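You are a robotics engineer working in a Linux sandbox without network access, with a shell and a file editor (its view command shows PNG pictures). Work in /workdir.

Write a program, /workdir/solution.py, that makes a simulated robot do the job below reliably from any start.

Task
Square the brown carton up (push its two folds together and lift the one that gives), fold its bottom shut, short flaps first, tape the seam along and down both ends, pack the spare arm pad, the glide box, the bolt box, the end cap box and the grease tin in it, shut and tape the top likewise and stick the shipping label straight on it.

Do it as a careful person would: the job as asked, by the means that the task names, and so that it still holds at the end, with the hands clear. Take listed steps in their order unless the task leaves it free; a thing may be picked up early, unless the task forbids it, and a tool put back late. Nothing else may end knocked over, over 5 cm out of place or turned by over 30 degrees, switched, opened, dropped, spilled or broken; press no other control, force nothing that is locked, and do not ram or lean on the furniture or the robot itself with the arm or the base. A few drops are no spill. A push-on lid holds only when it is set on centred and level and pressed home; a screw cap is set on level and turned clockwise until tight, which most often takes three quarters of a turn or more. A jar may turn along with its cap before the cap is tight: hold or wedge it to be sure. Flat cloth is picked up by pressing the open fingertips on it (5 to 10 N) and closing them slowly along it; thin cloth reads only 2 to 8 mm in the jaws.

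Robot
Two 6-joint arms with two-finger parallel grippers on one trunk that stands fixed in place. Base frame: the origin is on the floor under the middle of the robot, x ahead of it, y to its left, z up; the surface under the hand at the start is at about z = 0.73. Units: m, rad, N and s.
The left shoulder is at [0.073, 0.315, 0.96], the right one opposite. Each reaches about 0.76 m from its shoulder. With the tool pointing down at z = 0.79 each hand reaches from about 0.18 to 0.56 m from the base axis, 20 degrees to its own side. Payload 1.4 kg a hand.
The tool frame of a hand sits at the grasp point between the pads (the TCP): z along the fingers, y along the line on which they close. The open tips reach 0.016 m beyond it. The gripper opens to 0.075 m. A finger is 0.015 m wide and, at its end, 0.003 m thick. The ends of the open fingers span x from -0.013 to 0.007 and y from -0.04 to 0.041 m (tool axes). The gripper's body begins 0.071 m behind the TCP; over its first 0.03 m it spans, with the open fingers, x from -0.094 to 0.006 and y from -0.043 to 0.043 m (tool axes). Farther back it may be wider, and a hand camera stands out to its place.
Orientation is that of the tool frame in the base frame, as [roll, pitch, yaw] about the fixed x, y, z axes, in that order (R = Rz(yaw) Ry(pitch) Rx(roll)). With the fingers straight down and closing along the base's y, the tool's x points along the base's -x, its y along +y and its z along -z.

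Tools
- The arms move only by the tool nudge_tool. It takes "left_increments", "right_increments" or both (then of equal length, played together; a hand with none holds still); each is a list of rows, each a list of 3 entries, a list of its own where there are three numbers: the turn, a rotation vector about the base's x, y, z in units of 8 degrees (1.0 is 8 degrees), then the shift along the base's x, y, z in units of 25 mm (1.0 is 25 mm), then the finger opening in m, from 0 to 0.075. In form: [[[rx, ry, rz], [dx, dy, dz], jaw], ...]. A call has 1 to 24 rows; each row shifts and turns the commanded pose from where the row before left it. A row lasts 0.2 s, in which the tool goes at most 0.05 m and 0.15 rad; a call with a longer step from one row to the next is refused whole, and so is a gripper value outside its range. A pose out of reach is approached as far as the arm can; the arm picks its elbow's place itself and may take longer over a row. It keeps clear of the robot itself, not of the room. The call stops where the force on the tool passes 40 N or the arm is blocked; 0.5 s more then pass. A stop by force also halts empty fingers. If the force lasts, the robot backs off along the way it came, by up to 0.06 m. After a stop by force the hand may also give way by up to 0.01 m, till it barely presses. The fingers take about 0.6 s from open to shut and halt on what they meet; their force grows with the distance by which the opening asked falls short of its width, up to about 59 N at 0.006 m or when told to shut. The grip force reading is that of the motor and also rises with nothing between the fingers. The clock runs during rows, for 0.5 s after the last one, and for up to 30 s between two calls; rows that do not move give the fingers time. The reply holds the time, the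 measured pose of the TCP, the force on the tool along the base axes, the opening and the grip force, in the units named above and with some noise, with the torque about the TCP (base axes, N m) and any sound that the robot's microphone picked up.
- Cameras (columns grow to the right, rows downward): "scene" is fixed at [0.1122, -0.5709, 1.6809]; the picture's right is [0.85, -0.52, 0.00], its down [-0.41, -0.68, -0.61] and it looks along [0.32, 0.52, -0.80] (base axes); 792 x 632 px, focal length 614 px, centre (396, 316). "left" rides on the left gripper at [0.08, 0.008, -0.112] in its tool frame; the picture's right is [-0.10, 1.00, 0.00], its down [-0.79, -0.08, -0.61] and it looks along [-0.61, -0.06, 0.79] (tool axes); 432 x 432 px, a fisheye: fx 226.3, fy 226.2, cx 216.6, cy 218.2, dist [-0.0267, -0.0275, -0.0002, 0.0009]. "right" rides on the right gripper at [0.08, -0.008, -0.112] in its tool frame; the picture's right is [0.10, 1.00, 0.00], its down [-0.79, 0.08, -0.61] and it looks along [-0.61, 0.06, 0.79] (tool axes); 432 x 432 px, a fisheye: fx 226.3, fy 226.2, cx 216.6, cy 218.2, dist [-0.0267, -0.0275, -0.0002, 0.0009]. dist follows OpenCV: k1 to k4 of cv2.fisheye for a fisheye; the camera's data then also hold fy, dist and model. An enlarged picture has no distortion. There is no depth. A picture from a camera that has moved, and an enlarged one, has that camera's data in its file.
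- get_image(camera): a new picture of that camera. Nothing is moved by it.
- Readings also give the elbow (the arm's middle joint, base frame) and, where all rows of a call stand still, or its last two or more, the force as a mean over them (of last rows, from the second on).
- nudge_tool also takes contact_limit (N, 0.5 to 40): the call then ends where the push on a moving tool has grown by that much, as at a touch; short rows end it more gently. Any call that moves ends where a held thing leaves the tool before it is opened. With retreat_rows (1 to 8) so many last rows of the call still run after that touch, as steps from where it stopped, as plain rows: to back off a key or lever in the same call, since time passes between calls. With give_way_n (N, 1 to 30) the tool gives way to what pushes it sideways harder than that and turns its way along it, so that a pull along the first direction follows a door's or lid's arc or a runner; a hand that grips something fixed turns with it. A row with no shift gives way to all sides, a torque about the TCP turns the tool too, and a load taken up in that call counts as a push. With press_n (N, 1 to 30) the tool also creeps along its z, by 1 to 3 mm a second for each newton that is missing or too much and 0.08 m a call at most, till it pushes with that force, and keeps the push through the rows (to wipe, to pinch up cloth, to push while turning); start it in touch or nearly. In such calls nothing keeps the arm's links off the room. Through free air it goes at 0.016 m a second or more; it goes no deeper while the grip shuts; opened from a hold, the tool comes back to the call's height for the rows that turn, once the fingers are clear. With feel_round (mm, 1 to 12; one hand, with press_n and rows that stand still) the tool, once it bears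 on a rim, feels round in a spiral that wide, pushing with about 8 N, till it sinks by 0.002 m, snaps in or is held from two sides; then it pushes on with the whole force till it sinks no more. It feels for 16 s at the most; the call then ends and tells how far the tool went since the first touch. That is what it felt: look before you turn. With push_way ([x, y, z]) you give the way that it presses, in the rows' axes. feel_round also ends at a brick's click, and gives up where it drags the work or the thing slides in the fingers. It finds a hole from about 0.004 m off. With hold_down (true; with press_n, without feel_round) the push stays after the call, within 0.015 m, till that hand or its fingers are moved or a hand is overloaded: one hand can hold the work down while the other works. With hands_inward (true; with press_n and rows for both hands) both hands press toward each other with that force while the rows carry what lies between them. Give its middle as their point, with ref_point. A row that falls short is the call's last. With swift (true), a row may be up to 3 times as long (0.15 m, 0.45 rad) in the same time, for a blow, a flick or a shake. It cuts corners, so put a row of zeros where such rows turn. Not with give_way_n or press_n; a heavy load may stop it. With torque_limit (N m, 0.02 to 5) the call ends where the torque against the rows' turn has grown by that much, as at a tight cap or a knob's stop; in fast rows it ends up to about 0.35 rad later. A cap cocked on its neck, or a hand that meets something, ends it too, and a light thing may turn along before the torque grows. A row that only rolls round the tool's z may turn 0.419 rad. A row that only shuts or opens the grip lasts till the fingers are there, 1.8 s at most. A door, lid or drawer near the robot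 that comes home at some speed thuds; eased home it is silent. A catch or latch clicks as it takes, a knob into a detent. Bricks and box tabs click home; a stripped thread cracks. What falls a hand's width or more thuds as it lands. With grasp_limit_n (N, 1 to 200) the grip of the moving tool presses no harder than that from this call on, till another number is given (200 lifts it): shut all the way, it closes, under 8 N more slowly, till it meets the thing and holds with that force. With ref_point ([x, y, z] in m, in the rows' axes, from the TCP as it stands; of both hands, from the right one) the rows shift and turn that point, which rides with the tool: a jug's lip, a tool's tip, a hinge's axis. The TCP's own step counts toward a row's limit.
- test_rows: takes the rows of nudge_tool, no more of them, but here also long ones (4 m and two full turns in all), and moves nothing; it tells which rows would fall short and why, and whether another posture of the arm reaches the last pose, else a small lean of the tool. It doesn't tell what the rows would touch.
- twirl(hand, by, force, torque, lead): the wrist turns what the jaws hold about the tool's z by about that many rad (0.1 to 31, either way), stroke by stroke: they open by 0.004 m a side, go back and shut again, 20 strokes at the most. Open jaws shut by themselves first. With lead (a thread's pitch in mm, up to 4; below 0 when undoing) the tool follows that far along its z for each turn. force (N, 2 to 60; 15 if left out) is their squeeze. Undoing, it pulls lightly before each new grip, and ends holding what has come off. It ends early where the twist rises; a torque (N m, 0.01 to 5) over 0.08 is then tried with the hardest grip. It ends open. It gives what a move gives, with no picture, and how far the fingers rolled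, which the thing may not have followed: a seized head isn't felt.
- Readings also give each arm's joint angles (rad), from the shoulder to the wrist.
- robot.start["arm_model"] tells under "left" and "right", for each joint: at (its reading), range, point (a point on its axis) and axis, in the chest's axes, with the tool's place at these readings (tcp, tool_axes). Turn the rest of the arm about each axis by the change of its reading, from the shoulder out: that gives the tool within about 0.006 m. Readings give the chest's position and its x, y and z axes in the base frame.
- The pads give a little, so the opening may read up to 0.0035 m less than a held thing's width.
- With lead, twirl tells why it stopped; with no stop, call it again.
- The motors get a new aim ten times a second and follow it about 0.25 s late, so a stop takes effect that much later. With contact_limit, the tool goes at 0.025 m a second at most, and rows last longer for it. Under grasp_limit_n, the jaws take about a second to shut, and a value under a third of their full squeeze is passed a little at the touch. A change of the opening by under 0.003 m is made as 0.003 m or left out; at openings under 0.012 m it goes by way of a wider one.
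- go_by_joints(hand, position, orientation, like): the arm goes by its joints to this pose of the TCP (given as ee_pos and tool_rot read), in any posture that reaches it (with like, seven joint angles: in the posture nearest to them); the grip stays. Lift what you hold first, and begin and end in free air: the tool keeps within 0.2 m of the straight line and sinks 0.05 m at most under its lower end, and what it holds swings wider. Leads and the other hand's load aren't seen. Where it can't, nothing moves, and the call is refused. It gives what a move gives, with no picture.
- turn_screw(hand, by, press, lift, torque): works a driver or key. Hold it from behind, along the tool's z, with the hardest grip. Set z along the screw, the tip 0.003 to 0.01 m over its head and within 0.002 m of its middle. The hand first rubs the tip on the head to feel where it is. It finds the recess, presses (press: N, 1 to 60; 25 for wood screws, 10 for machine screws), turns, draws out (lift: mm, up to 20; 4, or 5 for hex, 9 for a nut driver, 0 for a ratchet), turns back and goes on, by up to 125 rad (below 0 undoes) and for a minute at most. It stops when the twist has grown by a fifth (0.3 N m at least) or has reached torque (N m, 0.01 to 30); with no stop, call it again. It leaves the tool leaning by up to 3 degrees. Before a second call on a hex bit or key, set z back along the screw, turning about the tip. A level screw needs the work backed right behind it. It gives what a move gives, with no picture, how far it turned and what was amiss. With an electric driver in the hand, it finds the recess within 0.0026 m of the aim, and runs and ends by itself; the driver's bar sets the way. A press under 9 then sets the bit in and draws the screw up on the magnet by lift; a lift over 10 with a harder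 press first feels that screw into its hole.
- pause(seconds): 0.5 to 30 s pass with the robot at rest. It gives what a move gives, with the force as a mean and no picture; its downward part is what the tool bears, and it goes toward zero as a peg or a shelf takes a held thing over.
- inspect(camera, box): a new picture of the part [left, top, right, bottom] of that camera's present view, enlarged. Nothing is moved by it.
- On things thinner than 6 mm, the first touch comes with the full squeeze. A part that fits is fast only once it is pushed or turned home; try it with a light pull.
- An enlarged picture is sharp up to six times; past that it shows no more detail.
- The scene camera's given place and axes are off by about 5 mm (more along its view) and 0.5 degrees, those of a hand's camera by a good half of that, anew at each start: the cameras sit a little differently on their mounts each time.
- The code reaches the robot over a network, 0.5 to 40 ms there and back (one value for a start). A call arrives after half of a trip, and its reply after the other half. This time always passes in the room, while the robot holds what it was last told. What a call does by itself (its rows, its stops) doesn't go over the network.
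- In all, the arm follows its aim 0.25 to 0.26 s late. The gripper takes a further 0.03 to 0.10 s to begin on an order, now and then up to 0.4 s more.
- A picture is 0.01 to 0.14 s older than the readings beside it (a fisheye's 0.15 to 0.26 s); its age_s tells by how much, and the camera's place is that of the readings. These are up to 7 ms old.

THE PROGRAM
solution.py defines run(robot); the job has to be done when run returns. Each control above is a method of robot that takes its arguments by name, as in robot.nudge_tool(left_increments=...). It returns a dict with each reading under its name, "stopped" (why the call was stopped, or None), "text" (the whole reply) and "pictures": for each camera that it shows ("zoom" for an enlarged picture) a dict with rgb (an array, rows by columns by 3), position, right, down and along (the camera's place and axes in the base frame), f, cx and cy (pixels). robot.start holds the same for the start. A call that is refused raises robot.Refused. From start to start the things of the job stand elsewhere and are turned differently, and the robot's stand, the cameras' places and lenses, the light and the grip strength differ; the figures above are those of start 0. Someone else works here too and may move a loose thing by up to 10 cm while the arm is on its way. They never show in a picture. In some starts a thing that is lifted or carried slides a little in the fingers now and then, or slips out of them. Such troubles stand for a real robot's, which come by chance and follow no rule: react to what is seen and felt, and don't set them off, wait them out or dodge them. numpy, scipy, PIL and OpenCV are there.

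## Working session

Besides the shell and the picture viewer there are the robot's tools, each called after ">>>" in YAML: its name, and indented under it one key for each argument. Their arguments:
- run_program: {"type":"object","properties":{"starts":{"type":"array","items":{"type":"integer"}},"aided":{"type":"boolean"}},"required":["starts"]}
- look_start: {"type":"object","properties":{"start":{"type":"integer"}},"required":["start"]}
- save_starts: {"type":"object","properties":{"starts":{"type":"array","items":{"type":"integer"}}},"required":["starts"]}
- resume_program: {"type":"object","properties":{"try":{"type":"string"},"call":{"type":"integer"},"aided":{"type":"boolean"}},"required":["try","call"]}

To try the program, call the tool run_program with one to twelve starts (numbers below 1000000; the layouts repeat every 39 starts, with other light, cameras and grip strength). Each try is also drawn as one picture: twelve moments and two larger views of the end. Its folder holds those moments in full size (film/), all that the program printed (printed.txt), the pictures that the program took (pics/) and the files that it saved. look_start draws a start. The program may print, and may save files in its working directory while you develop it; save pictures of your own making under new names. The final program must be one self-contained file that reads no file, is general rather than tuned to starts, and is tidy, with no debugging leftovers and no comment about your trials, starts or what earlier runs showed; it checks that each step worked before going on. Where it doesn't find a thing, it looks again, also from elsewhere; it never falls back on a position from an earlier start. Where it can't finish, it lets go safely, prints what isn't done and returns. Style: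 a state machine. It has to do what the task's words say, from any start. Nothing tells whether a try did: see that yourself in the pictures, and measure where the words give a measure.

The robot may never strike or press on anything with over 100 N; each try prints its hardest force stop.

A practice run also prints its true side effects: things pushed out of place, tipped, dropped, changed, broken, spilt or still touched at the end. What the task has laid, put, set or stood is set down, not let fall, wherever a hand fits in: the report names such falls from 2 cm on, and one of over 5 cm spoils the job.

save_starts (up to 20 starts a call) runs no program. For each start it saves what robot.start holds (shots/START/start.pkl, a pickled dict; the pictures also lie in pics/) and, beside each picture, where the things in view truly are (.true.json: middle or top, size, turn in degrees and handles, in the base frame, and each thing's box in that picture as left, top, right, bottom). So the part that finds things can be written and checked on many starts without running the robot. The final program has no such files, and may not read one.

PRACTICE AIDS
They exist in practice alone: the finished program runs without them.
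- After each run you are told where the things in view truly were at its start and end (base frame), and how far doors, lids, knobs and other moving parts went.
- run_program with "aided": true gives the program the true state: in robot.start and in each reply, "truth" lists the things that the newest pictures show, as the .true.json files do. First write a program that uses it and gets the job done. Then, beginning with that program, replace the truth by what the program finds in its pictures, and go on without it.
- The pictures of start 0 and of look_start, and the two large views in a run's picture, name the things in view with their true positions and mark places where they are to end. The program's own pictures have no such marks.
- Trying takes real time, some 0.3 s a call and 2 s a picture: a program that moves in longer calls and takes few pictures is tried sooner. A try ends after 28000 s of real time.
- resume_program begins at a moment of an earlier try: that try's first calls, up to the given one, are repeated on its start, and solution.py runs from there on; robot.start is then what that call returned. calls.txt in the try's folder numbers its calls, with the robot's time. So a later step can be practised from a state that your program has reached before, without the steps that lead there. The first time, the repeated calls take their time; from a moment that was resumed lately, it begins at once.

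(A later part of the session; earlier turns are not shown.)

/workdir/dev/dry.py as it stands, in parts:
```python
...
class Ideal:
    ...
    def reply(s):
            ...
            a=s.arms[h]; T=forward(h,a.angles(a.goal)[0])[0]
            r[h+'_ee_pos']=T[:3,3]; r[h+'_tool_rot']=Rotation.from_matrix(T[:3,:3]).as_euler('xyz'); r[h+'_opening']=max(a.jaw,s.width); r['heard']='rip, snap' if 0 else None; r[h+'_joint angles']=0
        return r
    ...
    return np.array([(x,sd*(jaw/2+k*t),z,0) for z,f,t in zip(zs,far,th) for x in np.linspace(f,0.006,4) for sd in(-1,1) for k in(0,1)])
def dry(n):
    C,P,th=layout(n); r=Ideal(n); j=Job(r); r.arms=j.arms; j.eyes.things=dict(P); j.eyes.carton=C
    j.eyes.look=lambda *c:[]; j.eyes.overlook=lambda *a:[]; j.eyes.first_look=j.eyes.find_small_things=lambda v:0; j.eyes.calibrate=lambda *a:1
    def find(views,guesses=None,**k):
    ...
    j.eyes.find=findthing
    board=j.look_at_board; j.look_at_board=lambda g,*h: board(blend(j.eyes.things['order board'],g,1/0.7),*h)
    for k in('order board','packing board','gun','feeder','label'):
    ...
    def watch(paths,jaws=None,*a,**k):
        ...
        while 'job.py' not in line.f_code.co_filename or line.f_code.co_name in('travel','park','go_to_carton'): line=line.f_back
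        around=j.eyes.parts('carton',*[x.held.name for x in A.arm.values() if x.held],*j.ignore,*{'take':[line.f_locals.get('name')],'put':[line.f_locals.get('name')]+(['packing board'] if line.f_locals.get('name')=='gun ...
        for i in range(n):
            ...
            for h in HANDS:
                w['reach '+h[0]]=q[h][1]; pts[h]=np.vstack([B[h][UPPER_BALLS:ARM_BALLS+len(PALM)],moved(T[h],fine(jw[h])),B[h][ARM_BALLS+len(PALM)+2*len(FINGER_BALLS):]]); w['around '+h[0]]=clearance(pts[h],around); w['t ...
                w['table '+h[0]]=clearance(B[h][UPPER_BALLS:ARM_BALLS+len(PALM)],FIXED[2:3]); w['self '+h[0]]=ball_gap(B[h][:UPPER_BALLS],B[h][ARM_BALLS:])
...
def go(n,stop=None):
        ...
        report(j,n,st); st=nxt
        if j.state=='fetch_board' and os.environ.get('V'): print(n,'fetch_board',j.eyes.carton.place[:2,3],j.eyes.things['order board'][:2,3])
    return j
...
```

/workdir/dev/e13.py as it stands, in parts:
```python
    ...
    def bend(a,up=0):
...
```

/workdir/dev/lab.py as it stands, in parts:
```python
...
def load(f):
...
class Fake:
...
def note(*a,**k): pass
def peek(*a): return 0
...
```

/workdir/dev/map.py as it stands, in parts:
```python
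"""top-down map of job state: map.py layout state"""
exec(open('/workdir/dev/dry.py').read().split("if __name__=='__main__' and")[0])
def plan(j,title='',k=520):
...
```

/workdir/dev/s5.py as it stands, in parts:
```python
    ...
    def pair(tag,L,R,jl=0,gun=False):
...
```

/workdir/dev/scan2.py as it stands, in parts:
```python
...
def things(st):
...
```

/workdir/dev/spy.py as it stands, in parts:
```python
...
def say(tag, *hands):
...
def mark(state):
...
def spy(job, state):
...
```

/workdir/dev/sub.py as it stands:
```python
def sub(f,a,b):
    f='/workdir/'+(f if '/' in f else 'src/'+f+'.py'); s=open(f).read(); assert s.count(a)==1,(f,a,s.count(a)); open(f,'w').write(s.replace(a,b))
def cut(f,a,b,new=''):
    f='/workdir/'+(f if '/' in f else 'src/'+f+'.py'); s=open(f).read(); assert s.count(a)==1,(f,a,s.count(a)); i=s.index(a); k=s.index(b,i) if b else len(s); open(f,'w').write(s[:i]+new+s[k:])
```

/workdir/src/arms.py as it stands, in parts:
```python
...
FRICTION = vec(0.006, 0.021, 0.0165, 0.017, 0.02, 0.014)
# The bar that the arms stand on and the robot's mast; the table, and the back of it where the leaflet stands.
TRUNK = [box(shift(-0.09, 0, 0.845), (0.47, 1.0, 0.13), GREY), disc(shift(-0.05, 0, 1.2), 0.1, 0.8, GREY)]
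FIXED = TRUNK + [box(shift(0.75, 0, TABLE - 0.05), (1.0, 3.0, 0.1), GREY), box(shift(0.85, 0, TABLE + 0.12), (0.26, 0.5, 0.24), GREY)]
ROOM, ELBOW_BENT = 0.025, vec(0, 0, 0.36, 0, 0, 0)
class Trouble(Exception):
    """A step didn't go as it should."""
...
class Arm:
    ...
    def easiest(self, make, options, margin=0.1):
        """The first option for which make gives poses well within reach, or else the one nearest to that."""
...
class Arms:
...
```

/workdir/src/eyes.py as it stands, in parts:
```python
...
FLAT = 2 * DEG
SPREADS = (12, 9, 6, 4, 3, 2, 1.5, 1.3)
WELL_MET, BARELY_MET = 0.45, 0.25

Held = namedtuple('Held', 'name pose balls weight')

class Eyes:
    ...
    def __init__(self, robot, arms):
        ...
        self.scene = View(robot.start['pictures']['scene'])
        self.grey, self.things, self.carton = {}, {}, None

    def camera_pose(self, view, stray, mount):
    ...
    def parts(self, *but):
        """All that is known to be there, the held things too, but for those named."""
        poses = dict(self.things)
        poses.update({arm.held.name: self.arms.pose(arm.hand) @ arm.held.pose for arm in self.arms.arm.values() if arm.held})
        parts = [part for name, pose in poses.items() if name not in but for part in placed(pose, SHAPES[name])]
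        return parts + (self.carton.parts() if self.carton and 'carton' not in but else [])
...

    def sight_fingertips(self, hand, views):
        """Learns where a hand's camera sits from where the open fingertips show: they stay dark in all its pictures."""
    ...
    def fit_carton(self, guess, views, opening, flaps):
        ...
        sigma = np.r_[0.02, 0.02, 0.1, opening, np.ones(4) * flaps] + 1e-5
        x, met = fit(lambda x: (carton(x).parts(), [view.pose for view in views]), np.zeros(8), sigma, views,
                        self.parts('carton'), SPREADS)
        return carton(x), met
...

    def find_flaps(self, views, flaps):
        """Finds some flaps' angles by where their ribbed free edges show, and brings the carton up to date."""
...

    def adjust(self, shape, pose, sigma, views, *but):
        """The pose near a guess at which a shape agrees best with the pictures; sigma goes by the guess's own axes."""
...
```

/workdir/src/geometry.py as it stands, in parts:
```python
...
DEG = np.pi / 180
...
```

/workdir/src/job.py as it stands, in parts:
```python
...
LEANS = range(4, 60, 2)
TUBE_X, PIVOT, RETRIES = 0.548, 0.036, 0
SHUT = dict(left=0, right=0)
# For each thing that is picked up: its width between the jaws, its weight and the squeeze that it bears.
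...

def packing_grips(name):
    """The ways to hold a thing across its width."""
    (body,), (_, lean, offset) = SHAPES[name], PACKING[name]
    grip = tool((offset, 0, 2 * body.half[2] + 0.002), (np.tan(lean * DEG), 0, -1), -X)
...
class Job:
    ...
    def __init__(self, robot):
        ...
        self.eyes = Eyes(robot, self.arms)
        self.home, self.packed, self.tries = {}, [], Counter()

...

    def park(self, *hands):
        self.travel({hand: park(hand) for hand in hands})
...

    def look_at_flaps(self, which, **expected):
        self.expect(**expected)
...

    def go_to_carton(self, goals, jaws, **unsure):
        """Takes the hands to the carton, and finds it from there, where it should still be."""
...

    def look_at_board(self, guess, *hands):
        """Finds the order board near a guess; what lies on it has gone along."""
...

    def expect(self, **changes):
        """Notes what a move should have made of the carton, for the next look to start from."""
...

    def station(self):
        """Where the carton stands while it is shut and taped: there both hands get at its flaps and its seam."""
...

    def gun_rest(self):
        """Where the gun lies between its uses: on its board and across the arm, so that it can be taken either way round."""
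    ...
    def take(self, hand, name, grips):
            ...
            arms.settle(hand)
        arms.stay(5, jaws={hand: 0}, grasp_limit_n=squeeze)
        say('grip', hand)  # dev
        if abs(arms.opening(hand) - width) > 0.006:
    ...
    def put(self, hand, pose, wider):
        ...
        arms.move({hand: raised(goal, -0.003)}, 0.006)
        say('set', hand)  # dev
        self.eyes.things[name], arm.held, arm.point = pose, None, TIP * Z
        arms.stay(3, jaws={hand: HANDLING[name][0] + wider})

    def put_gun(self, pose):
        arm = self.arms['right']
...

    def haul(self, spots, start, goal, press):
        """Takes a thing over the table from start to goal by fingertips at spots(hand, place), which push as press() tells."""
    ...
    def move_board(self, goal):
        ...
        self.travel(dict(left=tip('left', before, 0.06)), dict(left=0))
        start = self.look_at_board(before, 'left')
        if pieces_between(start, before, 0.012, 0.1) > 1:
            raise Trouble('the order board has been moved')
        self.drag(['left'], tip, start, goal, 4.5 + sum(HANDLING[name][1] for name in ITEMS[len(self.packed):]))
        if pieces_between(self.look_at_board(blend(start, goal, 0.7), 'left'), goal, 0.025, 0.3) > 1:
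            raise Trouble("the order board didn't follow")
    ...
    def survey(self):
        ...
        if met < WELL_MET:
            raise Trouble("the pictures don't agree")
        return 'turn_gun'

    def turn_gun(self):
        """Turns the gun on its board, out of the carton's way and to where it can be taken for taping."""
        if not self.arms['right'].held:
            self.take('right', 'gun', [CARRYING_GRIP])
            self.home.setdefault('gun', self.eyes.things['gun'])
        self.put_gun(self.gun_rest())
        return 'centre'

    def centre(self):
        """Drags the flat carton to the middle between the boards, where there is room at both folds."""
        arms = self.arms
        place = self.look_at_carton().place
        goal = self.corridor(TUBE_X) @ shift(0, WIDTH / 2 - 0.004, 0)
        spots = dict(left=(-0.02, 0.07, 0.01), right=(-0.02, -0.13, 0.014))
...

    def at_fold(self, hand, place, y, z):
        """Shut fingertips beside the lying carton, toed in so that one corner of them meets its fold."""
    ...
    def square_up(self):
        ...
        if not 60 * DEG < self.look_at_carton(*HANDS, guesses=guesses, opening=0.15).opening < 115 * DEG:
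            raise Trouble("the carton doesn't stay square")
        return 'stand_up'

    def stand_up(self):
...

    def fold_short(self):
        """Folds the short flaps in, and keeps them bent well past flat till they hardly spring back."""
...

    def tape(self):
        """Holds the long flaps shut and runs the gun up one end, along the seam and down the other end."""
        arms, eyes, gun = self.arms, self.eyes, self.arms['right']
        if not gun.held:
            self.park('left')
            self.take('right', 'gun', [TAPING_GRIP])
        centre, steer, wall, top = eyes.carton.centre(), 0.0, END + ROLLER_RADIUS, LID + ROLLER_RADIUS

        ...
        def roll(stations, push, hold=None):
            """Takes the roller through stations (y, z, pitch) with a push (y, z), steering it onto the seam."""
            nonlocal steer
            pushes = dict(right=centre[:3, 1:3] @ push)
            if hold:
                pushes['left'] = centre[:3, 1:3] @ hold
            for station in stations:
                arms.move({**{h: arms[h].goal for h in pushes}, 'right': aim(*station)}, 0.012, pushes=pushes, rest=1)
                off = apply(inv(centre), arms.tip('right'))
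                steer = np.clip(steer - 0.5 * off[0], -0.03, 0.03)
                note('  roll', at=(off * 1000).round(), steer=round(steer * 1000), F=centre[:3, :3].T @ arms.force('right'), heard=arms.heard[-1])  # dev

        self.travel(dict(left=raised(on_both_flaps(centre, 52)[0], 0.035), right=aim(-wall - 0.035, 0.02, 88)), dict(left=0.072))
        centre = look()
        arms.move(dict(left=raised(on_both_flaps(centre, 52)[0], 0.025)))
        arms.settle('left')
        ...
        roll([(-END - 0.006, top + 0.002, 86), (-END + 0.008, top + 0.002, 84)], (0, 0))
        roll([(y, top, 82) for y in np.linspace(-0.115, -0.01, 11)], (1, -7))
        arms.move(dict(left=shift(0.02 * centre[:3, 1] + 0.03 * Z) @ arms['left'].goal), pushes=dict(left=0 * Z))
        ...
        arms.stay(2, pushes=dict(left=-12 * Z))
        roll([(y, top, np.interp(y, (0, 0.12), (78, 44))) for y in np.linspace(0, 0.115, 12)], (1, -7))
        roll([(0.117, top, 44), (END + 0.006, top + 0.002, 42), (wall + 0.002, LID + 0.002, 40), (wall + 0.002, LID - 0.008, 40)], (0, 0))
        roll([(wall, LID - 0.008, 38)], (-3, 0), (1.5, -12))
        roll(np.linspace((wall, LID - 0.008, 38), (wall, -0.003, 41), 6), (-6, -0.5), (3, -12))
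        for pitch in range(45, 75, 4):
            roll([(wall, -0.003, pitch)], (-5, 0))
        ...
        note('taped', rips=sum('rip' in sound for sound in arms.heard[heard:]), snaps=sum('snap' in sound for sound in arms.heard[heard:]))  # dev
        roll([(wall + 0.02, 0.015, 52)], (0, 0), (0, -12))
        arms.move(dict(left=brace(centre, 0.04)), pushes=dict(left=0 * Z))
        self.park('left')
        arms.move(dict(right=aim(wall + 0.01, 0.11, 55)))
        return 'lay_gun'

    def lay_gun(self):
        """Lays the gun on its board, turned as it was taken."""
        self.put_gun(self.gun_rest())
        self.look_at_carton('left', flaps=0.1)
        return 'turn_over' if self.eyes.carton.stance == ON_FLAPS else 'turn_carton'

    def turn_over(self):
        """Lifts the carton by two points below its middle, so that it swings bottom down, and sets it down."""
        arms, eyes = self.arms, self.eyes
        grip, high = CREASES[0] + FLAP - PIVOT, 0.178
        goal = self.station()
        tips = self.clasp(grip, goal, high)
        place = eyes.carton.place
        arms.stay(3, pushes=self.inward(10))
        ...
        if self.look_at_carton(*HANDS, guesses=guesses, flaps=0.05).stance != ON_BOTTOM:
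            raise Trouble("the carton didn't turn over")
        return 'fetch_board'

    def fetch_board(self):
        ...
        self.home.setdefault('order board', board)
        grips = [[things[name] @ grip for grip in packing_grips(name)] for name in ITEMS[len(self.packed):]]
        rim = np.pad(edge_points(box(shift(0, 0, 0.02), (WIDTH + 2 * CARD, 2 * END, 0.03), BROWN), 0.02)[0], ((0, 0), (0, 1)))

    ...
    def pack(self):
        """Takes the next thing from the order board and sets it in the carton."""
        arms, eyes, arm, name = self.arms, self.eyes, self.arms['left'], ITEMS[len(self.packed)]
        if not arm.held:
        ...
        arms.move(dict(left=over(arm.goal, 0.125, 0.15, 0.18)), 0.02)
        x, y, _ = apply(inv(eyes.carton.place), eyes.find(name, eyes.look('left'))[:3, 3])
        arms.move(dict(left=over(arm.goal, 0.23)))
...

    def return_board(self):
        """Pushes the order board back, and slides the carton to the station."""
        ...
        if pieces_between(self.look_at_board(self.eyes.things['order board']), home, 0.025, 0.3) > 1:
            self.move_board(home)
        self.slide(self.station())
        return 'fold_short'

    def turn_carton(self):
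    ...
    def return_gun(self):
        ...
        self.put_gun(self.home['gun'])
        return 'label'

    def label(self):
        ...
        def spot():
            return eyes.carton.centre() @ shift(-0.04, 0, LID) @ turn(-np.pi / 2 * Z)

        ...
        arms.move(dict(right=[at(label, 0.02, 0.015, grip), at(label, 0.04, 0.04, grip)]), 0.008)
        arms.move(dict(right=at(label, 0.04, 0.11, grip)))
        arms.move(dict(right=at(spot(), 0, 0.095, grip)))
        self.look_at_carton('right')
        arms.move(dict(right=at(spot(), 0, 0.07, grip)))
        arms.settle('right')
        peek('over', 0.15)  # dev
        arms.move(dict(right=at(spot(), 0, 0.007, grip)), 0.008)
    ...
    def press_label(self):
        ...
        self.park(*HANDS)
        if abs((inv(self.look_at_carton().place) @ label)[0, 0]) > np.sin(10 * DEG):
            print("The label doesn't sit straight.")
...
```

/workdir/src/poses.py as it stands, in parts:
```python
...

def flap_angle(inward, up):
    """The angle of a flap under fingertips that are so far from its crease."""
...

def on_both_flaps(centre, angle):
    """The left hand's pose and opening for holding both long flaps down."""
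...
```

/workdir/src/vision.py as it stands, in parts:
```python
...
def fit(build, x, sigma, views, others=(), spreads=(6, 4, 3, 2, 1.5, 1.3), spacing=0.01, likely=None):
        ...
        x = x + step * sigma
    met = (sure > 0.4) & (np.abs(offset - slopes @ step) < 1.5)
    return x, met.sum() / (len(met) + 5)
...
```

View /workdir/view/m.png

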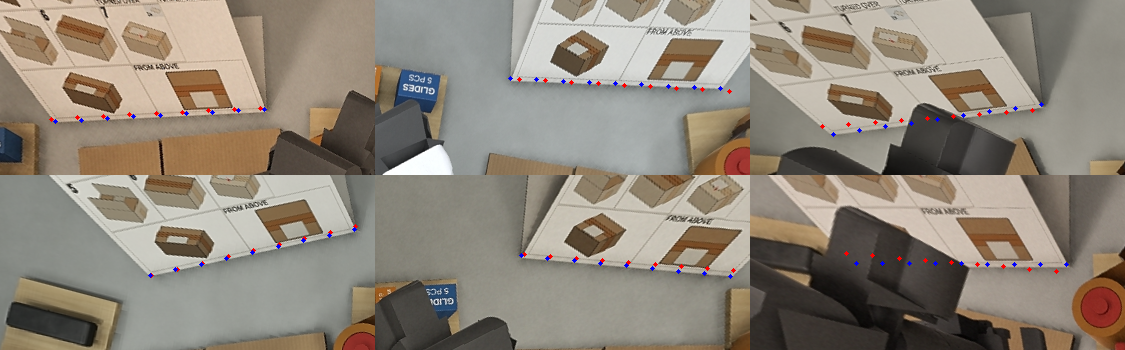

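```bash
cd /workdir; cp -r src /tmp/src_078; python3 - <<'E'
exec(open('/workdir/dev/sub.py').read())
# vision
sub('vision',"(np.abs(offset - slopes @ step) < 1.5)","(np.abs(offset - slopes @ step) < 1.15 * spreads[-1])")
# arms
sub('arms',"""# The bar that the arms stand on and the robot's mast; the table, and the back of it where the leaflet stands.
""","""# The bar that the arms stand on, and the robot's mast.
""")
sub('arms',"FIXED = TRUNK + [box(shift(0.75, 0, TABLE - 0.05), (1.0, 3.0, 0.1), GREY), box(shift(0.85, 0, TABLE + 0.12), (0.26, 0.5, 0.24), GREY)]",
 "FIXED = TRUNK + [box(shift(0.75, 0, TABLE - 0.05), (1.0, 3.0, 0.1), GREY)]")
# eyes
sub('eyes',"Held = namedtuple('Held', 'name pose balls weight')","Held = namedtuple('Held', 'name pose balls weight')")
sub('eyes',"        self.grey, self.things, self.carton = {}, {}, None\n","        self.grey, self.things, self.load, self.missing = {}, {}, {}, set()\n        self.carton, self.leaflet = None, []\n")
sub('eyes',"""        poses = dict(self.things)
""","""        poses = dict(self.things)
        poses.update({name: self.carton.place @ pose for name, pose in self.load.items() if 'carton' not in but})
""")
sub('eyes',"    def sight_fingertips(",'''    def find_leaflet(self, clearest, views):
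        """Finds the leaflet that stands behind the carton, if there is one."""
        guess, _ = self.hunt(DRAWINGS, level(0.73, 0, 0), clearest, 0.22, 0.4)
        pose, met = self.adjust(LEAFLET, guess, (0.015, 0.015, 0, 0, 0, 0.12), views)
        note('leaflet', met=met, at=list(pose[:2, 3]), turn=heading(pose) / DEG)  # dev
        self.leaflet = placed(pose, LEAFLET) if met > BARELY_MET else []

    def sight_fingertips(''')
cut('eyes',"    def find_flaps(","    def adjust(")
cut('eyes',"    def adjust(",None,'''    def adjust(self, shape, pose, sigma, views, but=None, spreads=SPREADS):
        """The pose near a guess at which a shape agrees best with the pictures; sigma goes by the guess's own axes."""
        cameras = [view.pose for view in views]
        x, met = fit(lambda x: (placed(nudged(pose, x), shape), cameras), np.zeros(6), np.add(sigma, 1e-5), views,
                     self.parts(but), spreads, 0.006)
        return nudged(pose, x), met

    def find(self, name, views, sure=True, reach=0.13):
        """Brings a thing's place up to date, looking farther round if it isn't where it was thought to be."""
        shape, guess, sigma = SHAPES[name], self.things[name], (0.015, 0.015, 0.002, 0, 0, 0.12)
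        found = [self.adjust(shape, guess, sigma, views, name)]
        if found[0][1] < WELL_MET or not sure:
            guess, _ = self.hunt(shape, guess, views, reach, {'grease tin': 0, 'gun': np.pi}.get(name, np.pi / 2))
            found.append(self.adjust(shape, guess, np.add(sigma, [0, 0, 0.006, 0, 0, 0]), views, name))
        pose, met = max(found, key=lambda pair: pair[1])
        note('find', met=[m for _, m in found], thing=(name, pose), views=views)  # dev
        if met < BARELY_MET:
            self.missing.add(name)
            raise Trouble(f"can't make out the {name}")
        self.missing.discard(name)
        self.things[name] = pose
        return pose

    def find_held(self, hand, views):
        """Brings up to date how a thing sits in the jaws: it may have slid or swivelled between them."""
        arm, tool_pose = self.arms[hand], self.arms.pose(hand)
        held, found = arm.held, []
        for swivel in (0, -0.18, 0.18, -0.4, 0.4):
            found.append(self.adjust(placed(held.pose, SHAPES[held.name]), tool_pose @ turn(swivel * Y),
                                     (0.008, 0.002, 0.008, 0.02, 0.1, 0.02), views, held.name, NEAR_SPREADS))
            if found[0][1] >= WELL_MET:
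                break
        moved_tool, met = max(found, key=lambda pair: pair[1])
        note('held', met=[m for _, m in found], thing=(held.name, moved_tool @ held.pose), views=views, moved=(inv(tool_pose) @ moved_tool)[:3, 3] * 1000, turned=rotvec((inv(tool_pose) @ moved_tool)[:3, :3]) / DEG)  # dev
        if met >= HARDLY_MET:
            arm.held = held._replace(pose=inv(tool_pose) @ moved_tool @ held.pose)
        return met >= HARDLY_MET
''')
sub('eyes',"SPREADS = (12, 9, 6, 4, 3, 2, 1.5, 1.3)\nWELL_MET, BARELY_MET = 0.45, 0.25","SPREADS, NEAR_SPREADS = (12, 9, 6, 4, 3, 2, 1.5, 1.3), (12, 9, 6, 4, 3, 3)\nWELL_MET, BARELY_MET, HARDLY_MET = 0.45, 0.25, 0.18")
sub('eyes',"""np.zeros(8), sigma, views,
                        self.parts""","""np.zeros(8), sigma, views,
                     self.parts""")
# poses
cut('poses',"def flap_angle(","def on_both_flaps(",'''def flap_under(hand, centre, short, tip):
    """The angle of the flap under a hand's fingertips, and how far they are from its crease."""
    point = apply(inv(centre), tip)
    inward, up = (WIDTH, LENGTH)[short] / 2 - SIDE[hand] * point[short], point[2] - CREASES[short]
    reach = np.hypot(inward, up)
    return (np.arctan2(inward, up) % (2 * np.pi) + np.arcsin(min(1, 0.007 / reach))) / DEG, reach


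def on_short_flap(hand, centre, angle, reach, lean, off=0.007):
    """Fingertips on a short flap; as it goes down, the hand's camera swings outward, clear of the long flaps."""
    y, z = on_flap(angle, reach, LENGTH / 2, CREASES[1], off)
    tilts, roll = dict(left=((25, 25, 25, 24), 90), right=((10, 18, 25, 17), -75))[hand]
    swung = np.interp(angle, (45, 95), (0, 1))
    return slanted(hand, centre, (0.015 * (swung - 1), SIDE[hand] * y, z), lean, np.interp(angle, (0, 50, 90, 120), tilts),
                   rot(-swung * roll * DEG * Z) @ -X)


def on_long_flap(hand, centre, angle, reach, lean, off=0.007):
    """The left hand works the back flap and the right hand the front one."""
    x, z = on_flap(angle, reach, WIDTH / 2, CREASES[0], off)
    if hand == 'left':
        return slanted(hand, centre, (x, 0.06, z), lean, 45, Y)
    return slanted(hand, centre, (-x, 0.06, z), 35 + lean / 2, 30)


''')
sub('poses',"(np.arctan2(inward, up) % (2 * np.pi) + np.arcsin(min(1, 0.007 / reach))) / DEG, reach","(np.arctan2(inward, up) + np.arcsin(min(1, 0.007 / reach))) / DEG, reach")
E
cat > dev/t34.py <<'E'
exec(open('/workdir/dev/lab.py').read())
j=Job(Fake(0)); A=j.arms
for x in (0.44,0.46):
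  for y,hd in ((-0.05,47.5),(-0.02,51),(0.007,55),(0.007,50),(0.007,60),(0.04,59),(0.04,52)):
    c=Carton(level(x,y,hd*DEG),ON_BOTTOM,np.pi/2,np.zeros(4)).centre(); out=[]
    for h in HANDS:
        out.append(h[0]+' '+' '.join('%2d'%A[h].easiest(lambda l:on_short_flap(h,c,a,np.interp(a,(0,60,140),(.068,.062,.056)),l),range(0,60,2)) for a in (0,30,60,90,120,150)))
        out.append('long '+' '.join('%2d'%A[h].easiest(lambda l:on_long_flap(h,c,a,.07,l),range(0,60,2)) for a in (0,45,90)))
    print(x,y,hd,' | '.join(out))
E
python3 dev/t34.py
```

```text
0.44 -0.05 47.5 l  0  0  0  0  0  0 | long  0  0  0 | r 16 14 12  6  0  0 | long  0  0  0
0.44 -0.02 51 l  0  0  0  0  0  0 | long  0  0  0 | r 20 18 14 10  2  2 | long  0  0  0
0.44 0.007 55 l  0  0  0  0  0  0 | long  0  0  0 | r 26 24 20 12  6  6 | long  0  0  0
0.44 0.007 50 l  0  0  0  0  0  0 | long  0  0  0 | r 22 20 16 10  4  4 | long  0  0  0
0.44 0.007 60 l  0  0  0  0  0  0 | long  0  0  0 | r 30 26 22 16  8 10 | long  0  0  0
0.44 0.04 59 l  0  0  0  0  0  0 | long  0  0  0 | r 32 28 24 18 12 12 | long  0  0  0
0.44 0.04 52 l  0  0  0  0  0  0 | long  0  0  0 | r 26 24 20 14  8  8 | long  0  0  0
0.46 -0.05 47.5 l  0  0  0  0  0  0 | long  0  0  0 | r 22 18 14 10  2  2 | long  0  0  0
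0.46 -0.02 51 l  0  0  0  0  0  0 | long  0  0  0 | r 26 24 18 12  6  6 | long  0  0  0
0.46 0.007 55 l  0  0  0  0  0  0 | long  0  0  0 | r 30 28 24 16 10 12 | long  0  0  0
0.46 0.007 50 l  0  0  0  0  0  0 | long  0  0  0 | r 26 24 20 14  8  8 | long  0  0  0
0.46 0.007 60 l  0  0  0  0  0  0 | long  0  0  0 | r 34 32 26 20 12 14 | long  0  0  0
0.46 0.04 59 l  0  0  0  0  0  0 | long  0  0  0 | r 36 34 28 22 16 16 | long  0  0  0
0.46 0.04 52 l  0  0  0  0  0  0 | long  0  0  0 | r 30 28 24 18 12 12 | long  0  0  0
```

```bash
cd /workdir; python3 - <<'E'
exec(open('/workdir/dev/sub.py').read())
sub('job',"TUBE_X, PIVOT, RETRIES = 0.548, 0.036, 0\n","PIVOT, RETRIES = 0.036, 3\n")
sub('job',"""

def packing_grips(name):""","""STEPS = (('square the carton up', 'fold the bottom shut', 'tape the bottom') + tuple(f'pack the {name}' for name in ITEMS)
         + ('put the order board back', 'fold the top shut', 'tape the top', 'put the tape gun back', 'stick the label on'))
# The strokes that fold two opposite flaps, the left hand's and the right hand's. For each: the flap's angle,
# how far from its crease it is pushed, and how hard. Each hand braces the carton against the other.
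SHORT_STROKES = np.array([[key, key] for key in ((0, 0.068, 0), (18, 0.067, 3), (45, 0.064, 3.3), (75, 0.061, 3.3),
                                                 (110, 0.058, 3), (140, 0.056, 2.5))])
LONG_STROKES = np.array([[(0, 0.075, 0), (0, 0.05, 0)], [(16, 0.075, 5.2), (10, 0.05, 5)], [(34, 0.074, 5.4), (10, 0.05, 4.5)],
                         [(24, 0.074, 2), (4, 0.05, 2)], [(24, 0.05, 2), (4, 0.075, 1.5)], [(30, 0.05, 6), (16, 0.075, 5.2)],
                         [(30, 0.05, 5), (50, 0.072, 5.5)], [(20, 0.052, 1), (36, 0.072, 1.5)], [(20, 0.077, 1), (36, 0.074, 1.5)],
                         [(32, 0.075, 5.4), (48, 0.073, 5.2)], [(50, 0.072, 5.6), (52, 0.07, 5.6)],
                         [(70, 0.068, 5.8), (70, 0.067, 5.8)], [(90, 0.066, 6), (90, 0.066, 6)]])
KEPT_BEND = 0.61


def packing_grips(name):""")
cut('job',"        self.home, self.packed, self.tries =","    def park(","""        self.home, self.done, self.tries, self.failed = {}, set(), Counter(), None
        self.bent = np.zeros((2, 2))

    def unpacked(self):
        return [name for name in ITEMS if name not in self.eyes.load]

    def end(self):
        return 'top' if self.eyes.carton.stance == ON_BOTTOM else 'bottom'

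    def travel(self, goals, jaws=None):
        \"\"\"Moves through free air, keeping high beyond the order board, where other things lie.\"\"\"
        held = [self.arms[hand].held.name for hand in HANDS if self.arms[hand].held]
        beyond = box(shift(0.6, self.eyes.things.get('order board', shift(Y))[1, 3] + 0.45, TABLE), (0.8, 0.4, 0.26), GREY)
        self.arms.travel(goals, self.eyes.parts(*held) + self.eyes.leaflet + [beyond], jaws)

""")
cut('job',"    def look_at_flaps(","    def go_to_carton(")
cut('job',"    def look_at_board(","    def expect(",'''    def look_at_board(self, guess):
        """Finds the order board near a guess; what lies on it has gone along."""
        things = self.eyes.things
        before, things['order board'] = things['order board'], guess
        riders = {name: inv(before) @ things[name] for name in self.unpacked() if things[name][2, 3] > TABLE + BOARD / 2}
        things.update({name: guess @ pose for name, pose in riders.items()})
        board = self.look_at('order board', 'left', sure=False)
        things.update({name: board @ pose for name, pose in riders.items()})
        return board

''')
cut('job',"    def station(self):","    def gun_rest(",'''    def flat_place(self):
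        """Where the carton is opened: between the boards, and as far off as suits the arms and the leaflet allows."""
        edge = chain((CREASES[0] + FLAP, RIGHT_FOLD, 0.005), (CREASES[0] + FLAP, LEFT_FOLD, 0.005), 0, 40)
        places = [self.corridor(x) @ shift(0, WIDTH / 2 - 0.004, 0) for x in np.arange(0.548, 0.47, -0.004)]
        return max(places, key=lambda place: min(clearance(moved(place, edge), self.eyes.leaflet), 0.012))

    def station(self):
        """Where the carton stands while it is shut and taped: there both hands get at its flaps and its seam."""
        x, aside = (0.42, 0) if self.unpacked() else (0.46, -0.04)
        y = np.clip(self.corridor(0.45)[1, 3] + aside, -0.05, 0.04)
        return level(x, y, (54 + 130 * y) * DEG)

''')
sub('job',"""        arms.stay(5, jaws={hand: 0}, grasp_limit_n=squeeze)
        say('grip', hand)""","""        self.home.setdefault(name, self.eyes.things[name])
        arms.stay(5, jaws={hand: 0}, grasp_limit_n=squeeze)
        say('grip', hand)""")
sub('job',"""        say('set', hand)  # dev
""","""        say('set', hand)  # dev
        if (arms.pose(hand) - goal)[2, 3] > 0.016:
            raise Trouble(f'something is in the way of the {name}')
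""")
cut('job',"    def put_gun(self, pose):","    def haul(",'''    def move_gun(self, pose, grips=(CARRYING_GRIP, TAPING_GRIP)):
        """Lays the gun at a place, unless it lies there."""
        arm = self.arms['right']
        if not arm.held:
            if pieces_between(self.look_at('gun', 'right'), pose, 0.02, 0.2) == 1:
                return
            self.take('right', 'gun', grips)
        self.travel(dict(right=arm.above(pose @ inv(arm.held.pose), 0.05)))
        self.eyes.find_held('right', self.eyes.overlook(pose[:3, 3], 0.25) + self.eyes.look('right'))
        self.put('right', pose, 0.028)
        self.arms.move(dict(right=arm.above(arm.goal, 0.08)))
        if pieces_between(self.look_at('gun', 'right'), pose, 0.025, 0.3) > 1:
            raise Trouble("the gun doesn't lie where it was set")

''')
sub('job',"self.look_at_board(before, 'left')","self.look_at_board(before)")
sub('job',"for name in ITEMS[len(self.packed):]))\n        if pieces_between(self.look_at_board(blend(start, goal, 0.7), 'left')","for name in self.unpacked()))\n        if pieces_between(self.look_at_board(blend(start, goal, 0.7))")
sub('job',"""            raise Trouble("the pictures don't agree")
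""","""            raise Trouble("the pictures don't agree")
        eyes.find_leaflet(views[:3] + views[-5:], views)
""")
cut('job',"        if not self.arms['right'].held:\n            self.take('right', 'gun', [CARRYING_GRIP])\n            self.home.setdefault","        return 'centre'","        self.move_gun(self.gun_rest())\n")
cut('job',"        arms = self.arms\n        place = self.look_at_carton().place\n","    def at_fold(",'''        arms, goal = self.arms, self.flat_place()
        spots = dict(left=(-0.02, 0.07, 0.01), right=(-0.02, -0.13, 0.014))

        def tips(hand, place, height, lean=None):
            return slanted(hand, place, spots[hand] + height * Z, lean or leans[hand], 10)

        place = self.look_at_carton(*HANDS).place
        for _ in range(3):
            if pieces_between(place, goal, 0.015, 0.1) == 1:
                break
            leans = {h: arms[h].easiest(lambda lean: [tips(h, p, 0.04, lean) for p in (place, goal)], LEANS) for h in HANDS}
            place = self.go_to_carton({h: tips(h, place, 0.04) for h in HANDS}, SHUT).place
            self.drag(HANDS, tips, place, shift(0.005 * X) @ goal, 1)
            self.expect(place=goal)
            place = self.look_at_carton(*HANDS).place
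        if pieces_between(place, goal, 0.025, 0.17) > 1:
            raise Trouble("the carton isn't between the boards")
        return 'squeeze'

''')
sub('job',"""            raise Trouble("the carton doesn't stay square")
""","""            raise Trouble("the carton doesn't stay square")
        self.done.add('square the carton up')
""")
cut('job',"    def fold_short(self):","    def tape(self):",'''    def bend(self, short, at, centre, strokes):
        """Pushes the short or the long flaps through strokes, with fingertips at(hand, angle, reach), and feels them go."""
        arms, bent = self.arms, self.bent[short].copy()
        for a, b in zip(strokes, strokes[1:]):
            angles, reaches, forces = np.linspace(a, b, int(max(np.abs(b - a)[:, 0].max(), 12) / 4.5) + 1)[1:].T
            # A flap that was bent before pushes back only past the angle that it has kept.
            angles = np.maximum(angles, bent[:, None] * (KEPT_BEND + (1 - KEPT_BEND) * forces / strokes[..., 2].max()))
            arms.play({h: [at(h, *row) for row in zip(angles[i], reaches[i])] for i, h in enumerate(HANDS)}, rest=0,
                      pushes={h: -forces[i, :, None] * (np.outer(SIDE[h] * np.cos(angles[i] * DEG), centre[:3, short])
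                                                        + np.outer(np.sin(angles[i] * DEG), Z)) for i, h in enumerate(HANDS)})
            angle, reach = np.transpose([flap_under(h, centre, short, arms.tip(h)) for h in HANDS])
            peek('stroke %d %d tips %.0f %.0f reach %.0f %.0f' % (*b[:, 0], *angle, *reach * 1000)) if b[:, 2].min() > 2 else 0  # dev
            if (reach < 0.6 * b[:, 1]).any() or (angle < b[:, 0] - 25).any():
                raise Trouble("a flap doesn't give")
            self.bent[short] = np.maximum(self.bent[short], np.minimum(angle, b[:, 0]) - 5)
        return angle

    def expect_flaps(self):
        """Notes how far the flaps stay bent by themselves."""
        (back, front), (left, right) = np.minimum(KEPT_BEND * self.bent, 90)
        self.expect(flaps=vec(front, left, back, right) * DEG)

    def fold_short(self):
        """Folds the short flaps in, and keeps them bent well past flat till they hardly spring back."""
        self.slide(self.station(), 2)
        arms, centre = self.arms, self.eyes.carton.centre()

        def at(hand, angle, reach, *off):
            return arms[hand].eased(lambda lean: on_short_flap(hand, centre, angle, reach, lean, *off))

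        centre = self.go_to_carton({h: at(h, 0, 0.068, 0.025) for h in HANDS}, SHUT, opening=0.05).centre()
        arms.move({h: at(h, 0, 0.068, 0.02) for h in HANDS})
        reached, aims = self.bend(1, at, centre, SHORT_STROKES), vec(140, 140)
        for _ in range(4):
            aims += np.clip(151 - reached, 0, 10)
            arms.play({h: [at(h, aim, 0.056)] * 3 for h, aim in zip(HANDS, aims)})
            reached = vec(*(flap_under(h, centre, 1, arms.tip(h))[0] for h in HANDS))
            peek('bend %.0f %.0f' % tuple(reached))  # dev
            if reached.min() > 147:
                break
        if reached.min() < 140:
            raise Trouble("a short flap doesn't go far enough")
        arms.wait(30)
        peek('held')  # dev
        arms.play({h: [at(h, a, 0.058) for a in range(140, 59, -10)] for h in HANDS}, pushes={h: 0 * Z for h in HANDS})
        arms.move({h: arms[h].above(arms[h].goal, 0.06) for h in HANDS})
        self.bent[1] = reached
        self.expect_flaps()
        self.look_at_carton(*HANDS, opening=0.03, flaps=0.05)
        return 'fold_long'

    def fold_long(self):
        """Folds the long flaps by turns, and creases them."""
        self.slide(self.station(), 2.5)
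        arms, centre = self.arms, self.eyes.carton.centre()

        def at(hand, angle, reach, *off):
            return arms[hand].eased(lambda lean: on_long_flap(hand, centre, angle, reach, lean, *off))

        centre = self.go_to_carton(dict(left=at('left', 0, 0.075, 0.025), right=at('right', 0, 0.052, 0.025)), SHUT, flaps=0.05).centre()
        arms.move(dict(left=at('left', 0, 0.075, 0.02), right=at('right', 0, 0.052, 0.02)))
        if self.bend(0, at, centre, LONG_STROKES).min() < 84:
            raise Trouble("a long flap doesn't go flat")
        arms.wait(15)
        arms.move({h: [shift(SIDE[h] * out * centre[:3, 0] + up * Z) @ arms[h].goal for out, up in ((0.015, 0.04), (0.03, 0.08))]
                   for h in HANDS}, pushes={h: 0 * Z for h in HANDS})
        self.expect_flaps()
        self.look_at_carton(*HANDS, opening=0.03, flaps=0.1)
        self.done.add(f'fold the {self.end()} shut')
        return 'tape'

''')
sub('job',"""        if not gun.held:
            self.park('left')
            self.take('right', 'gun', [TAPING_GRIP])
""","""        self.slide(self.station(), 2.5)
        self.park('left')
        self.take('right', 'gun', [TAPING_GRIP])
""")
cut('job',"            nonlocal steer\n","        self.travel(dict(left=raised(on_both_flaps",'''            nonlocal steer
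            force, extra = np.linalg.norm(push), 0.0
            way = centre[:3, 1:3] @ push / max(force, 1)
            for count, station in enumerate(stations, 1):
                pushes = dict(right=(force + extra) * way, **(dict(left=centre[:3, 1:3] @ hold) if hold else {}))
                arms.move({**{h: arms[h].goal for h in pushes}, 'right': aim(*station)}, 0.012, pushes=pushes, rest=1)
                off = apply(inv(centre), arms.tip('right'))
                steer = np.clip(steer - 0.5 * off[0], -0.03, 0.03)
                silent = count >= 3 and not any('rip' in sound for sound in arms.heard[-3:])
                extra = np.clip(extra + 0.5 * (force - arms.force('right') @ way) + 1.5 * silent, -1, 0.5 * force)
                note('  roll', at=(off * 1000).round(), steer=round(steer * 1000), F=centre[:3, :3].T @ arms.force('right'), extra=float(extra), heard=arms.heard[-1])  # dev

''')
sub('job',"np.linspace(-0.115, -0.01, 11)], (1, -7))","np.linspace(-0.115, -0.01, 11)], (1, -8))")
sub('job',"""for y in np.linspace(0, 0.115, 12)], (1, -7))
        roll([(0.117, top, 44),""","""for y in np.linspace(0, 0.105, 11)], (1, -8))
        roll([(0.108, top, 46),""")
cut('job',"        for pitch in range(45, 75, 4):","        roll([(wall + 0.02","""        sounds = arms.heard[heard:]
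        for pitch in range(45, 75, 4):
            roll([(wall, -0.003, pitch)], (-5, 0))
            if 'snap' in arms.heard[-1]:
                break
        note('taped', rips=sum('rip' in sound for sound in sounds), snaps=[k - len(sounds) for k, sound in enumerate(arms.heard[heard:]) if 'snap' in sound])  # dev
""")
cut('job',"        arms.move(dict(right=aim(wall + 0.01, 0.11, 55)))","    def turn_over(",'''        arms.move(dict(right=aim(wall + 0.01, 0.11, 55)))
        # The tape rips off its roll every 20 mm as it sticks, and snaps where it is cut.
        if sum('rip' in sound for sound in sounds) < 15 or any('snap' in sound for sound in sounds[:-2]):
            raise Trouble("the tape didn't stick all the way")
        self.done.add(f'tape the {self.end()}')
        return 'lay_gun'

    def lay_gun(self):
        """Lays the gun on its board, ready to be taken either way round."""
        self.move_gun(self.gun_rest())
        self.look_at_carton('left', flaps=0.1)
        if f'tape the {self.end()}' not in self.done:
            return 'tape'
        return 'turn_over' if self.end() == 'bottom' else 'turn_carton'

''')
sub('job',"""            raise Trouble("the carton didn't turn over")
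""","""            raise Trouble("the carton didn't turn over")
        self.bent[:] = 0
""")
sub('job',"for name in ITEMS[len(self.packed):]]\n        rim","for name in self.unpacked()]\n        rim")
sub('job',"arms, eyes, arm, name = self.arms, self.eyes, self.arms['left'], ITEMS[len(self.packed)]","arms, eyes, arm, name = self.arms, self.eyes, self.arms['left'], self.unpacked()[0]")
cut('job',"        x, y, _ = apply(inv(eyes.carton.place), eyes.find(name","    def return_board(",'''        pose, met = eyes.adjust(SHAPES[name], eyes.things[name], (0.01, 0.01, 0.003, 0, 0, 0.12), eyes.look('left'), name, NEAR_SPREADS)
        note('packed', met=met, thing=(name, pose))  # dev
        arms.move(dict(left=over(arm.goal, 0.23)))
        if met < HARDLY_MET:
            raise Trouble(f"can't see the {name} in the carton")
        eyes.load[name] = inv(eyes.carton.place) @ eyes.things.pop(name)
        self.done.add(f'pack the {name}')
        return 'pack' if self.unpacked() else 'return_board'

''')
sub('job',"""            self.move_board(home)
        self.slide(self.station())
""","""            self.move_board(home)
        self.done.add('put the order board back')
        self.slide(self.station())
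""")
cut('job',"        if not self.arms['right'].held:\n            self.take('right', 'gun', [CARRYING_GRIP])\n        self.put_gun(self.home","        return 'label'","""        self.move_gun(self.home['gun'], [CARRYING_GRIP])
        self.done.add('put the tape gun back')
""")
sub('job',"shift(-0.04, 0, LID)","shift(-0.044, 0, LID)")
sub('job',"""        arms.move(dict(right=at(label, 0.04, 0.11, grip)))
""","""        arms.move(dict(right=at(label, 0.04, 0.11, grip)))
        _, met = eyes.adjust(SHAPES['label'], label, (0.005, 0.005, 0, 0, 0, 0.05), eyes.overlook(label[:3, 3], 0.2) + eyes.look('right'), 'label')
        note('left on the feeder', met=met)  # dev
        if met > WELL_MET:
            raise Trouble('the jaws missed the label')
""")
cut('job',"        if abs((inv(self.look_at_carton().place) @ label)",None,'''        if abs((inv(self.look_at_carton(*HANDS).place) @ label)[0, 0]) > np.sin(10 * DEG):
            print("The label doesn't sit straight.")
        self.done.add('stick the label on')
        return None

    def let_go(self):
        """Takes the pushes off, lets go of all but a thing that is still held, and draws the hands back."""
        arms, eyes = self.arms, self.eyes
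        arms.ease_off(*HANDS)
        arms.wait(1)
        for hand, arm in arms.arm.items():
            if arm.held and abs(arms.opening(hand) - HANDLING[arm.held.name][0]) > 0.008:
                name, pose = arm.held.name, arms.pose(hand) @ arm.held.pose
                eyes.things[name] = level(*pose[:2, 3], heading(pose), TABLE + BOARD / 2 + GUN_HEIGHT * (name == 'gun'))
                eyes.missing.add(name)
                arm.held = None
            arm.point = TIP * Z
        arms.stay(3, jaws={h: arms[h].jaw if arms[h].held else min(arms.opening(h) + 0.012, 0.075) for h in HANDS})
        for back, up in ((0.03, 0.015), (0.0, 0.07)):
            arms.move({h: arms[h].above(arms[h].goal @ shift(0, 0, -back), up) for h in HANDS if arms.tip(h)[2] < 0.98}, 0.02)

    def search(self, name):
        """Looks for a thing from several places, and farther round."""
        eyes = self.eyes
        x, y, _ = eyes.things[name][:3, 3]
        hand = 'left' if y > 0 else 'right'
        views = eyes.overlook(vec(x, y, TABLE), 0.35) + eyes.look(hand)
        for aside in () if self.arms[hand].held else (0.08, -0.08):
            point = (np.clip(x, 0.33, 0.45), SIDE[hand] * np.clip(abs(y) + aside, 0.1, 0.5), 0.99)
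            self.travel({hand: self.arms[hand].eased(lambda lean: slanted(hand, np.eye(4), point, 14 + lean, 0))}, {hand: 0.075})
            views += eyes.overlook(vec(x, y, TABLE), 0.35) + eyes.look(hand)
        eyes.find(name, views, sure=False, reach=0.22)

    def recover(self):
        """After trouble: gets the hands clear, finds how things stand now, and goes on from there."""
        eyes, state = self.eyes, self.failed
        self.let_go()
        self.park(*HANDS)
        if state == 'survey':
            return state
        for name in sorted(eyes.missing):
            self.search(name)
        if state in ('centre', 'squeeze', 'square_up', 'stand_up'):
            return self.take_stock()
        if state in ('fold_short', 'fold_long'):
            self.expect_flaps()
        self.look_at_carton(*HANDS, flaps=0.15)
        if state == 'pack' and not self.arms['left'].held:
            return 'fetch_board'
        return 'lay_gun' if state in ('tape', 'return_gun') else state

    def take_stock(self):
        """Finds how far the carton has been opened, and names the step that comes next."""
        carton = self.eyes.carton
        guesses = [carton._replace(stance=LYING, opening=a * DEG) for a in (2, 20, 45, 70, 90)]
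        if self.failed == 'stand_up':
            guesses.append(Carton(self.station(), ON_FLAPS, np.pi / 2, np.zeros(4)))
        carton = self.look_at_carton(*HANDS, guesses=guesses, opening=0.15)
        if carton.stance == ON_FLAPS:
            return 'fold_short'
        return 'centre' if carton.opening < 10 * DEG else 'square_up' if carton.opening < 60 * DEG else 'stand_up'

    def give_up(self):
        """Sets down what the hands hold where it came from, and takes them away."""
        self.let_go()
        for hand, arm in self.arms.arm.items():
            if arm.held:
                name = arm.held.name
                place = self.gun_rest() if name == 'gun' else self.home[name]
                self.travel({hand: arm.above(place @ inv(arm.held.pose), 0.05)})
                self.put(hand, place, 0.02)
                self.arms.move({hand: arm.above(arm.goal, 0.08)})
        self.park(*HANDS)


def run(robot):
    job, state = Job(robot), 'survey'
    job, state = spy(job, state)  # dev
    while state:
        try:
            following = getattr(job, state)()
            job.tries[state] = 0
        except Trouble as trouble:
            print(f'{state}: {trouble}')
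            peek('TROUBLE %s %s' % (state, trouble))  # dev
            job.tries[state] += 1
            job.failed = job.failed if state == 'recover' else state
            following = None if state == 'give_up' else 'give_up' if job.tries[state] > RETRIES else 'recover'
        state = following
        state = mark(state)  # dev
    undone = [step for step in STEPS if step not in job.done]
    print('Not done: ' + ', '.join(undone) + '.' if undone else 'The job is done.')
''')
sub('job',"""        for back, up in ((0.03, 0.015), (0.0, 0.07)):
            arms.move({h: arms[h].above(arms[h].goal @ shift(0, 0, -back), up) for h in HANDS if arms.tip(h)[2] < 0.98}, 0.02)
""","""        for back, up in ((0.03, 0.015), (0.0, 0.07)):
            arms.move({h: arm.goal if arms.tip(h)[2] > 0.97 else arm.above(arm.goal @ shift(0, 0, -back), up)
                       for h, arm in arms.arm.items()}, 0.02)
""")
# dry run
sub('dev/dry.py',"j.eyes.first_look=j.eyes.find_small_things=lambda v:0;","j.eyes.first_look=j.eyes.find_small_things=j.eyes.find_leaflet=lambda *v:0; j.eyes.leaflet=placed(LEAFLETS[n],LEAFLET); j.eyes.adjust=lambda s,p,*a:(p,0.3);")
sub('dev/dry.py',"def dry(n):","LEAFLETS=pickle.load(open('/workdir/dev/leaflets.pkl','rb')); LEAFLETS.update({0:level(.669,.03,3*DEG),7:level(.661,-.024,8*DEG),10:level(.745,-.155,13*DEG),13:level(.718,-.153,-6*DEG),16:level(.722,-.073,0),11:level(.745,-.12,2*DEG),18:level(.69,-.105,7*DEG)})\ndef dry(n):")
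sub('dev/dry.py',"r['heard']='rip, snap' if 0 else None","r['heard']='rip'")
sub('dev/dry.py',"j.packed+[line","list(j.eyes.load)+[line")
sub('dev/dry.py',"'put_gun':['gun']","'move_gun':['gun']")
sub('dev/dry.py',"w['trunk '+h[0]]=","w['leaflet '+h[0]]=clearance(B[h][UPPER_BALLS:],j.eyes.leaflet); w['trunk '+h[0]]=")
sub('dev/dry.py',"board=j.look_at_board; j.look_at_board=lambda g,*h: board(blend(j.eyes.things['order board'],g,1/0.7),*h)","board=j.look_at_board; j.look_at_board=lambda g: board(blend(j.eyes.things['order board'],g,1/0.7))")
sub('dev/dry.py',"        if j.state=='fetch_board' and","        if j.state=='centre' and os.environ.get('V'): print(n,'tube',j.eyes.carton.place[:2,3])\n        if j.state=='fetch_board' and")
E
grep -n "packed\|put_gun\|TUBE_X" src/*.py; V=1 timeout 570 dev/dd 0 7 18 6
```

```text
src/job.py:46:    def unpacked(self):
src/job.py:80:        riders = {name: inv(before) @ things[name] for name in self.unpacked() if things[name][2, 3] > TABLE + BOARD / 2}
src/job.py:108:        x, aside = (0.42, 0) if self.unpacked() else (0.46, -0.04)
src/job.py:221:        self.drag(['left'], tip, start, goal, 4.5 + sum(HANDLING[name][1] for name in self.unpacked()))
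src/job.py:645:        grips = [[things[name] @ grip for grip in packing_grips(name)] for name in self.unpacked()]
src/job.py:665:        arms, eyes, arm, name = self.arms, self.eyes, self.arms['left'], self.unpacked()[0]
src/job.py:686:        note('packed', met=met, thing=(name, pose))  # dev
src/job.py:692:        return 'pack' if self.unpacked() else 'return_board'
0 tube [0.509 0.085]
0 stand_up TROUBLE no free way for the arms [431, 68, 56]
7 survey trunk l 0.029@275; around r 0.003@275 gun; trunk r 0.029@275
7 tube [ 0.49  -0.006]
7 stand_up reach l -0.484@444 +3; trunk l 0.016@431; reach r -0.319@444 +3; trunk r 0.014@431
7 tape trunk r 0.023@136
7 lay_gun trunk r 0.029@157
7 fetch_board [ 0.375 -0.01 ] [0.415 0.27 ]
7 pack carton l 0.002@131
7 tape trunk r 0.023@136
7 lay_gun trunk r 0.029@155
7 return_gun trunk r 0.022@171
7 label trunk r 0.029@731
18 tube [ 0.508 -0.011]
18 stand_up TROUBLE no free way for the arms [431, 68, 56]
6 survey trunk l 0.029@275; trunk r 0.029@275
6 tube [0.549 0.191]
6 squeeze around l 0.002@357 order b; around r 0.000@328 packing
6 fetch_board [0.375 0.04 ] [0.454 0.444]
6 tape trunk r 0.018@560
```

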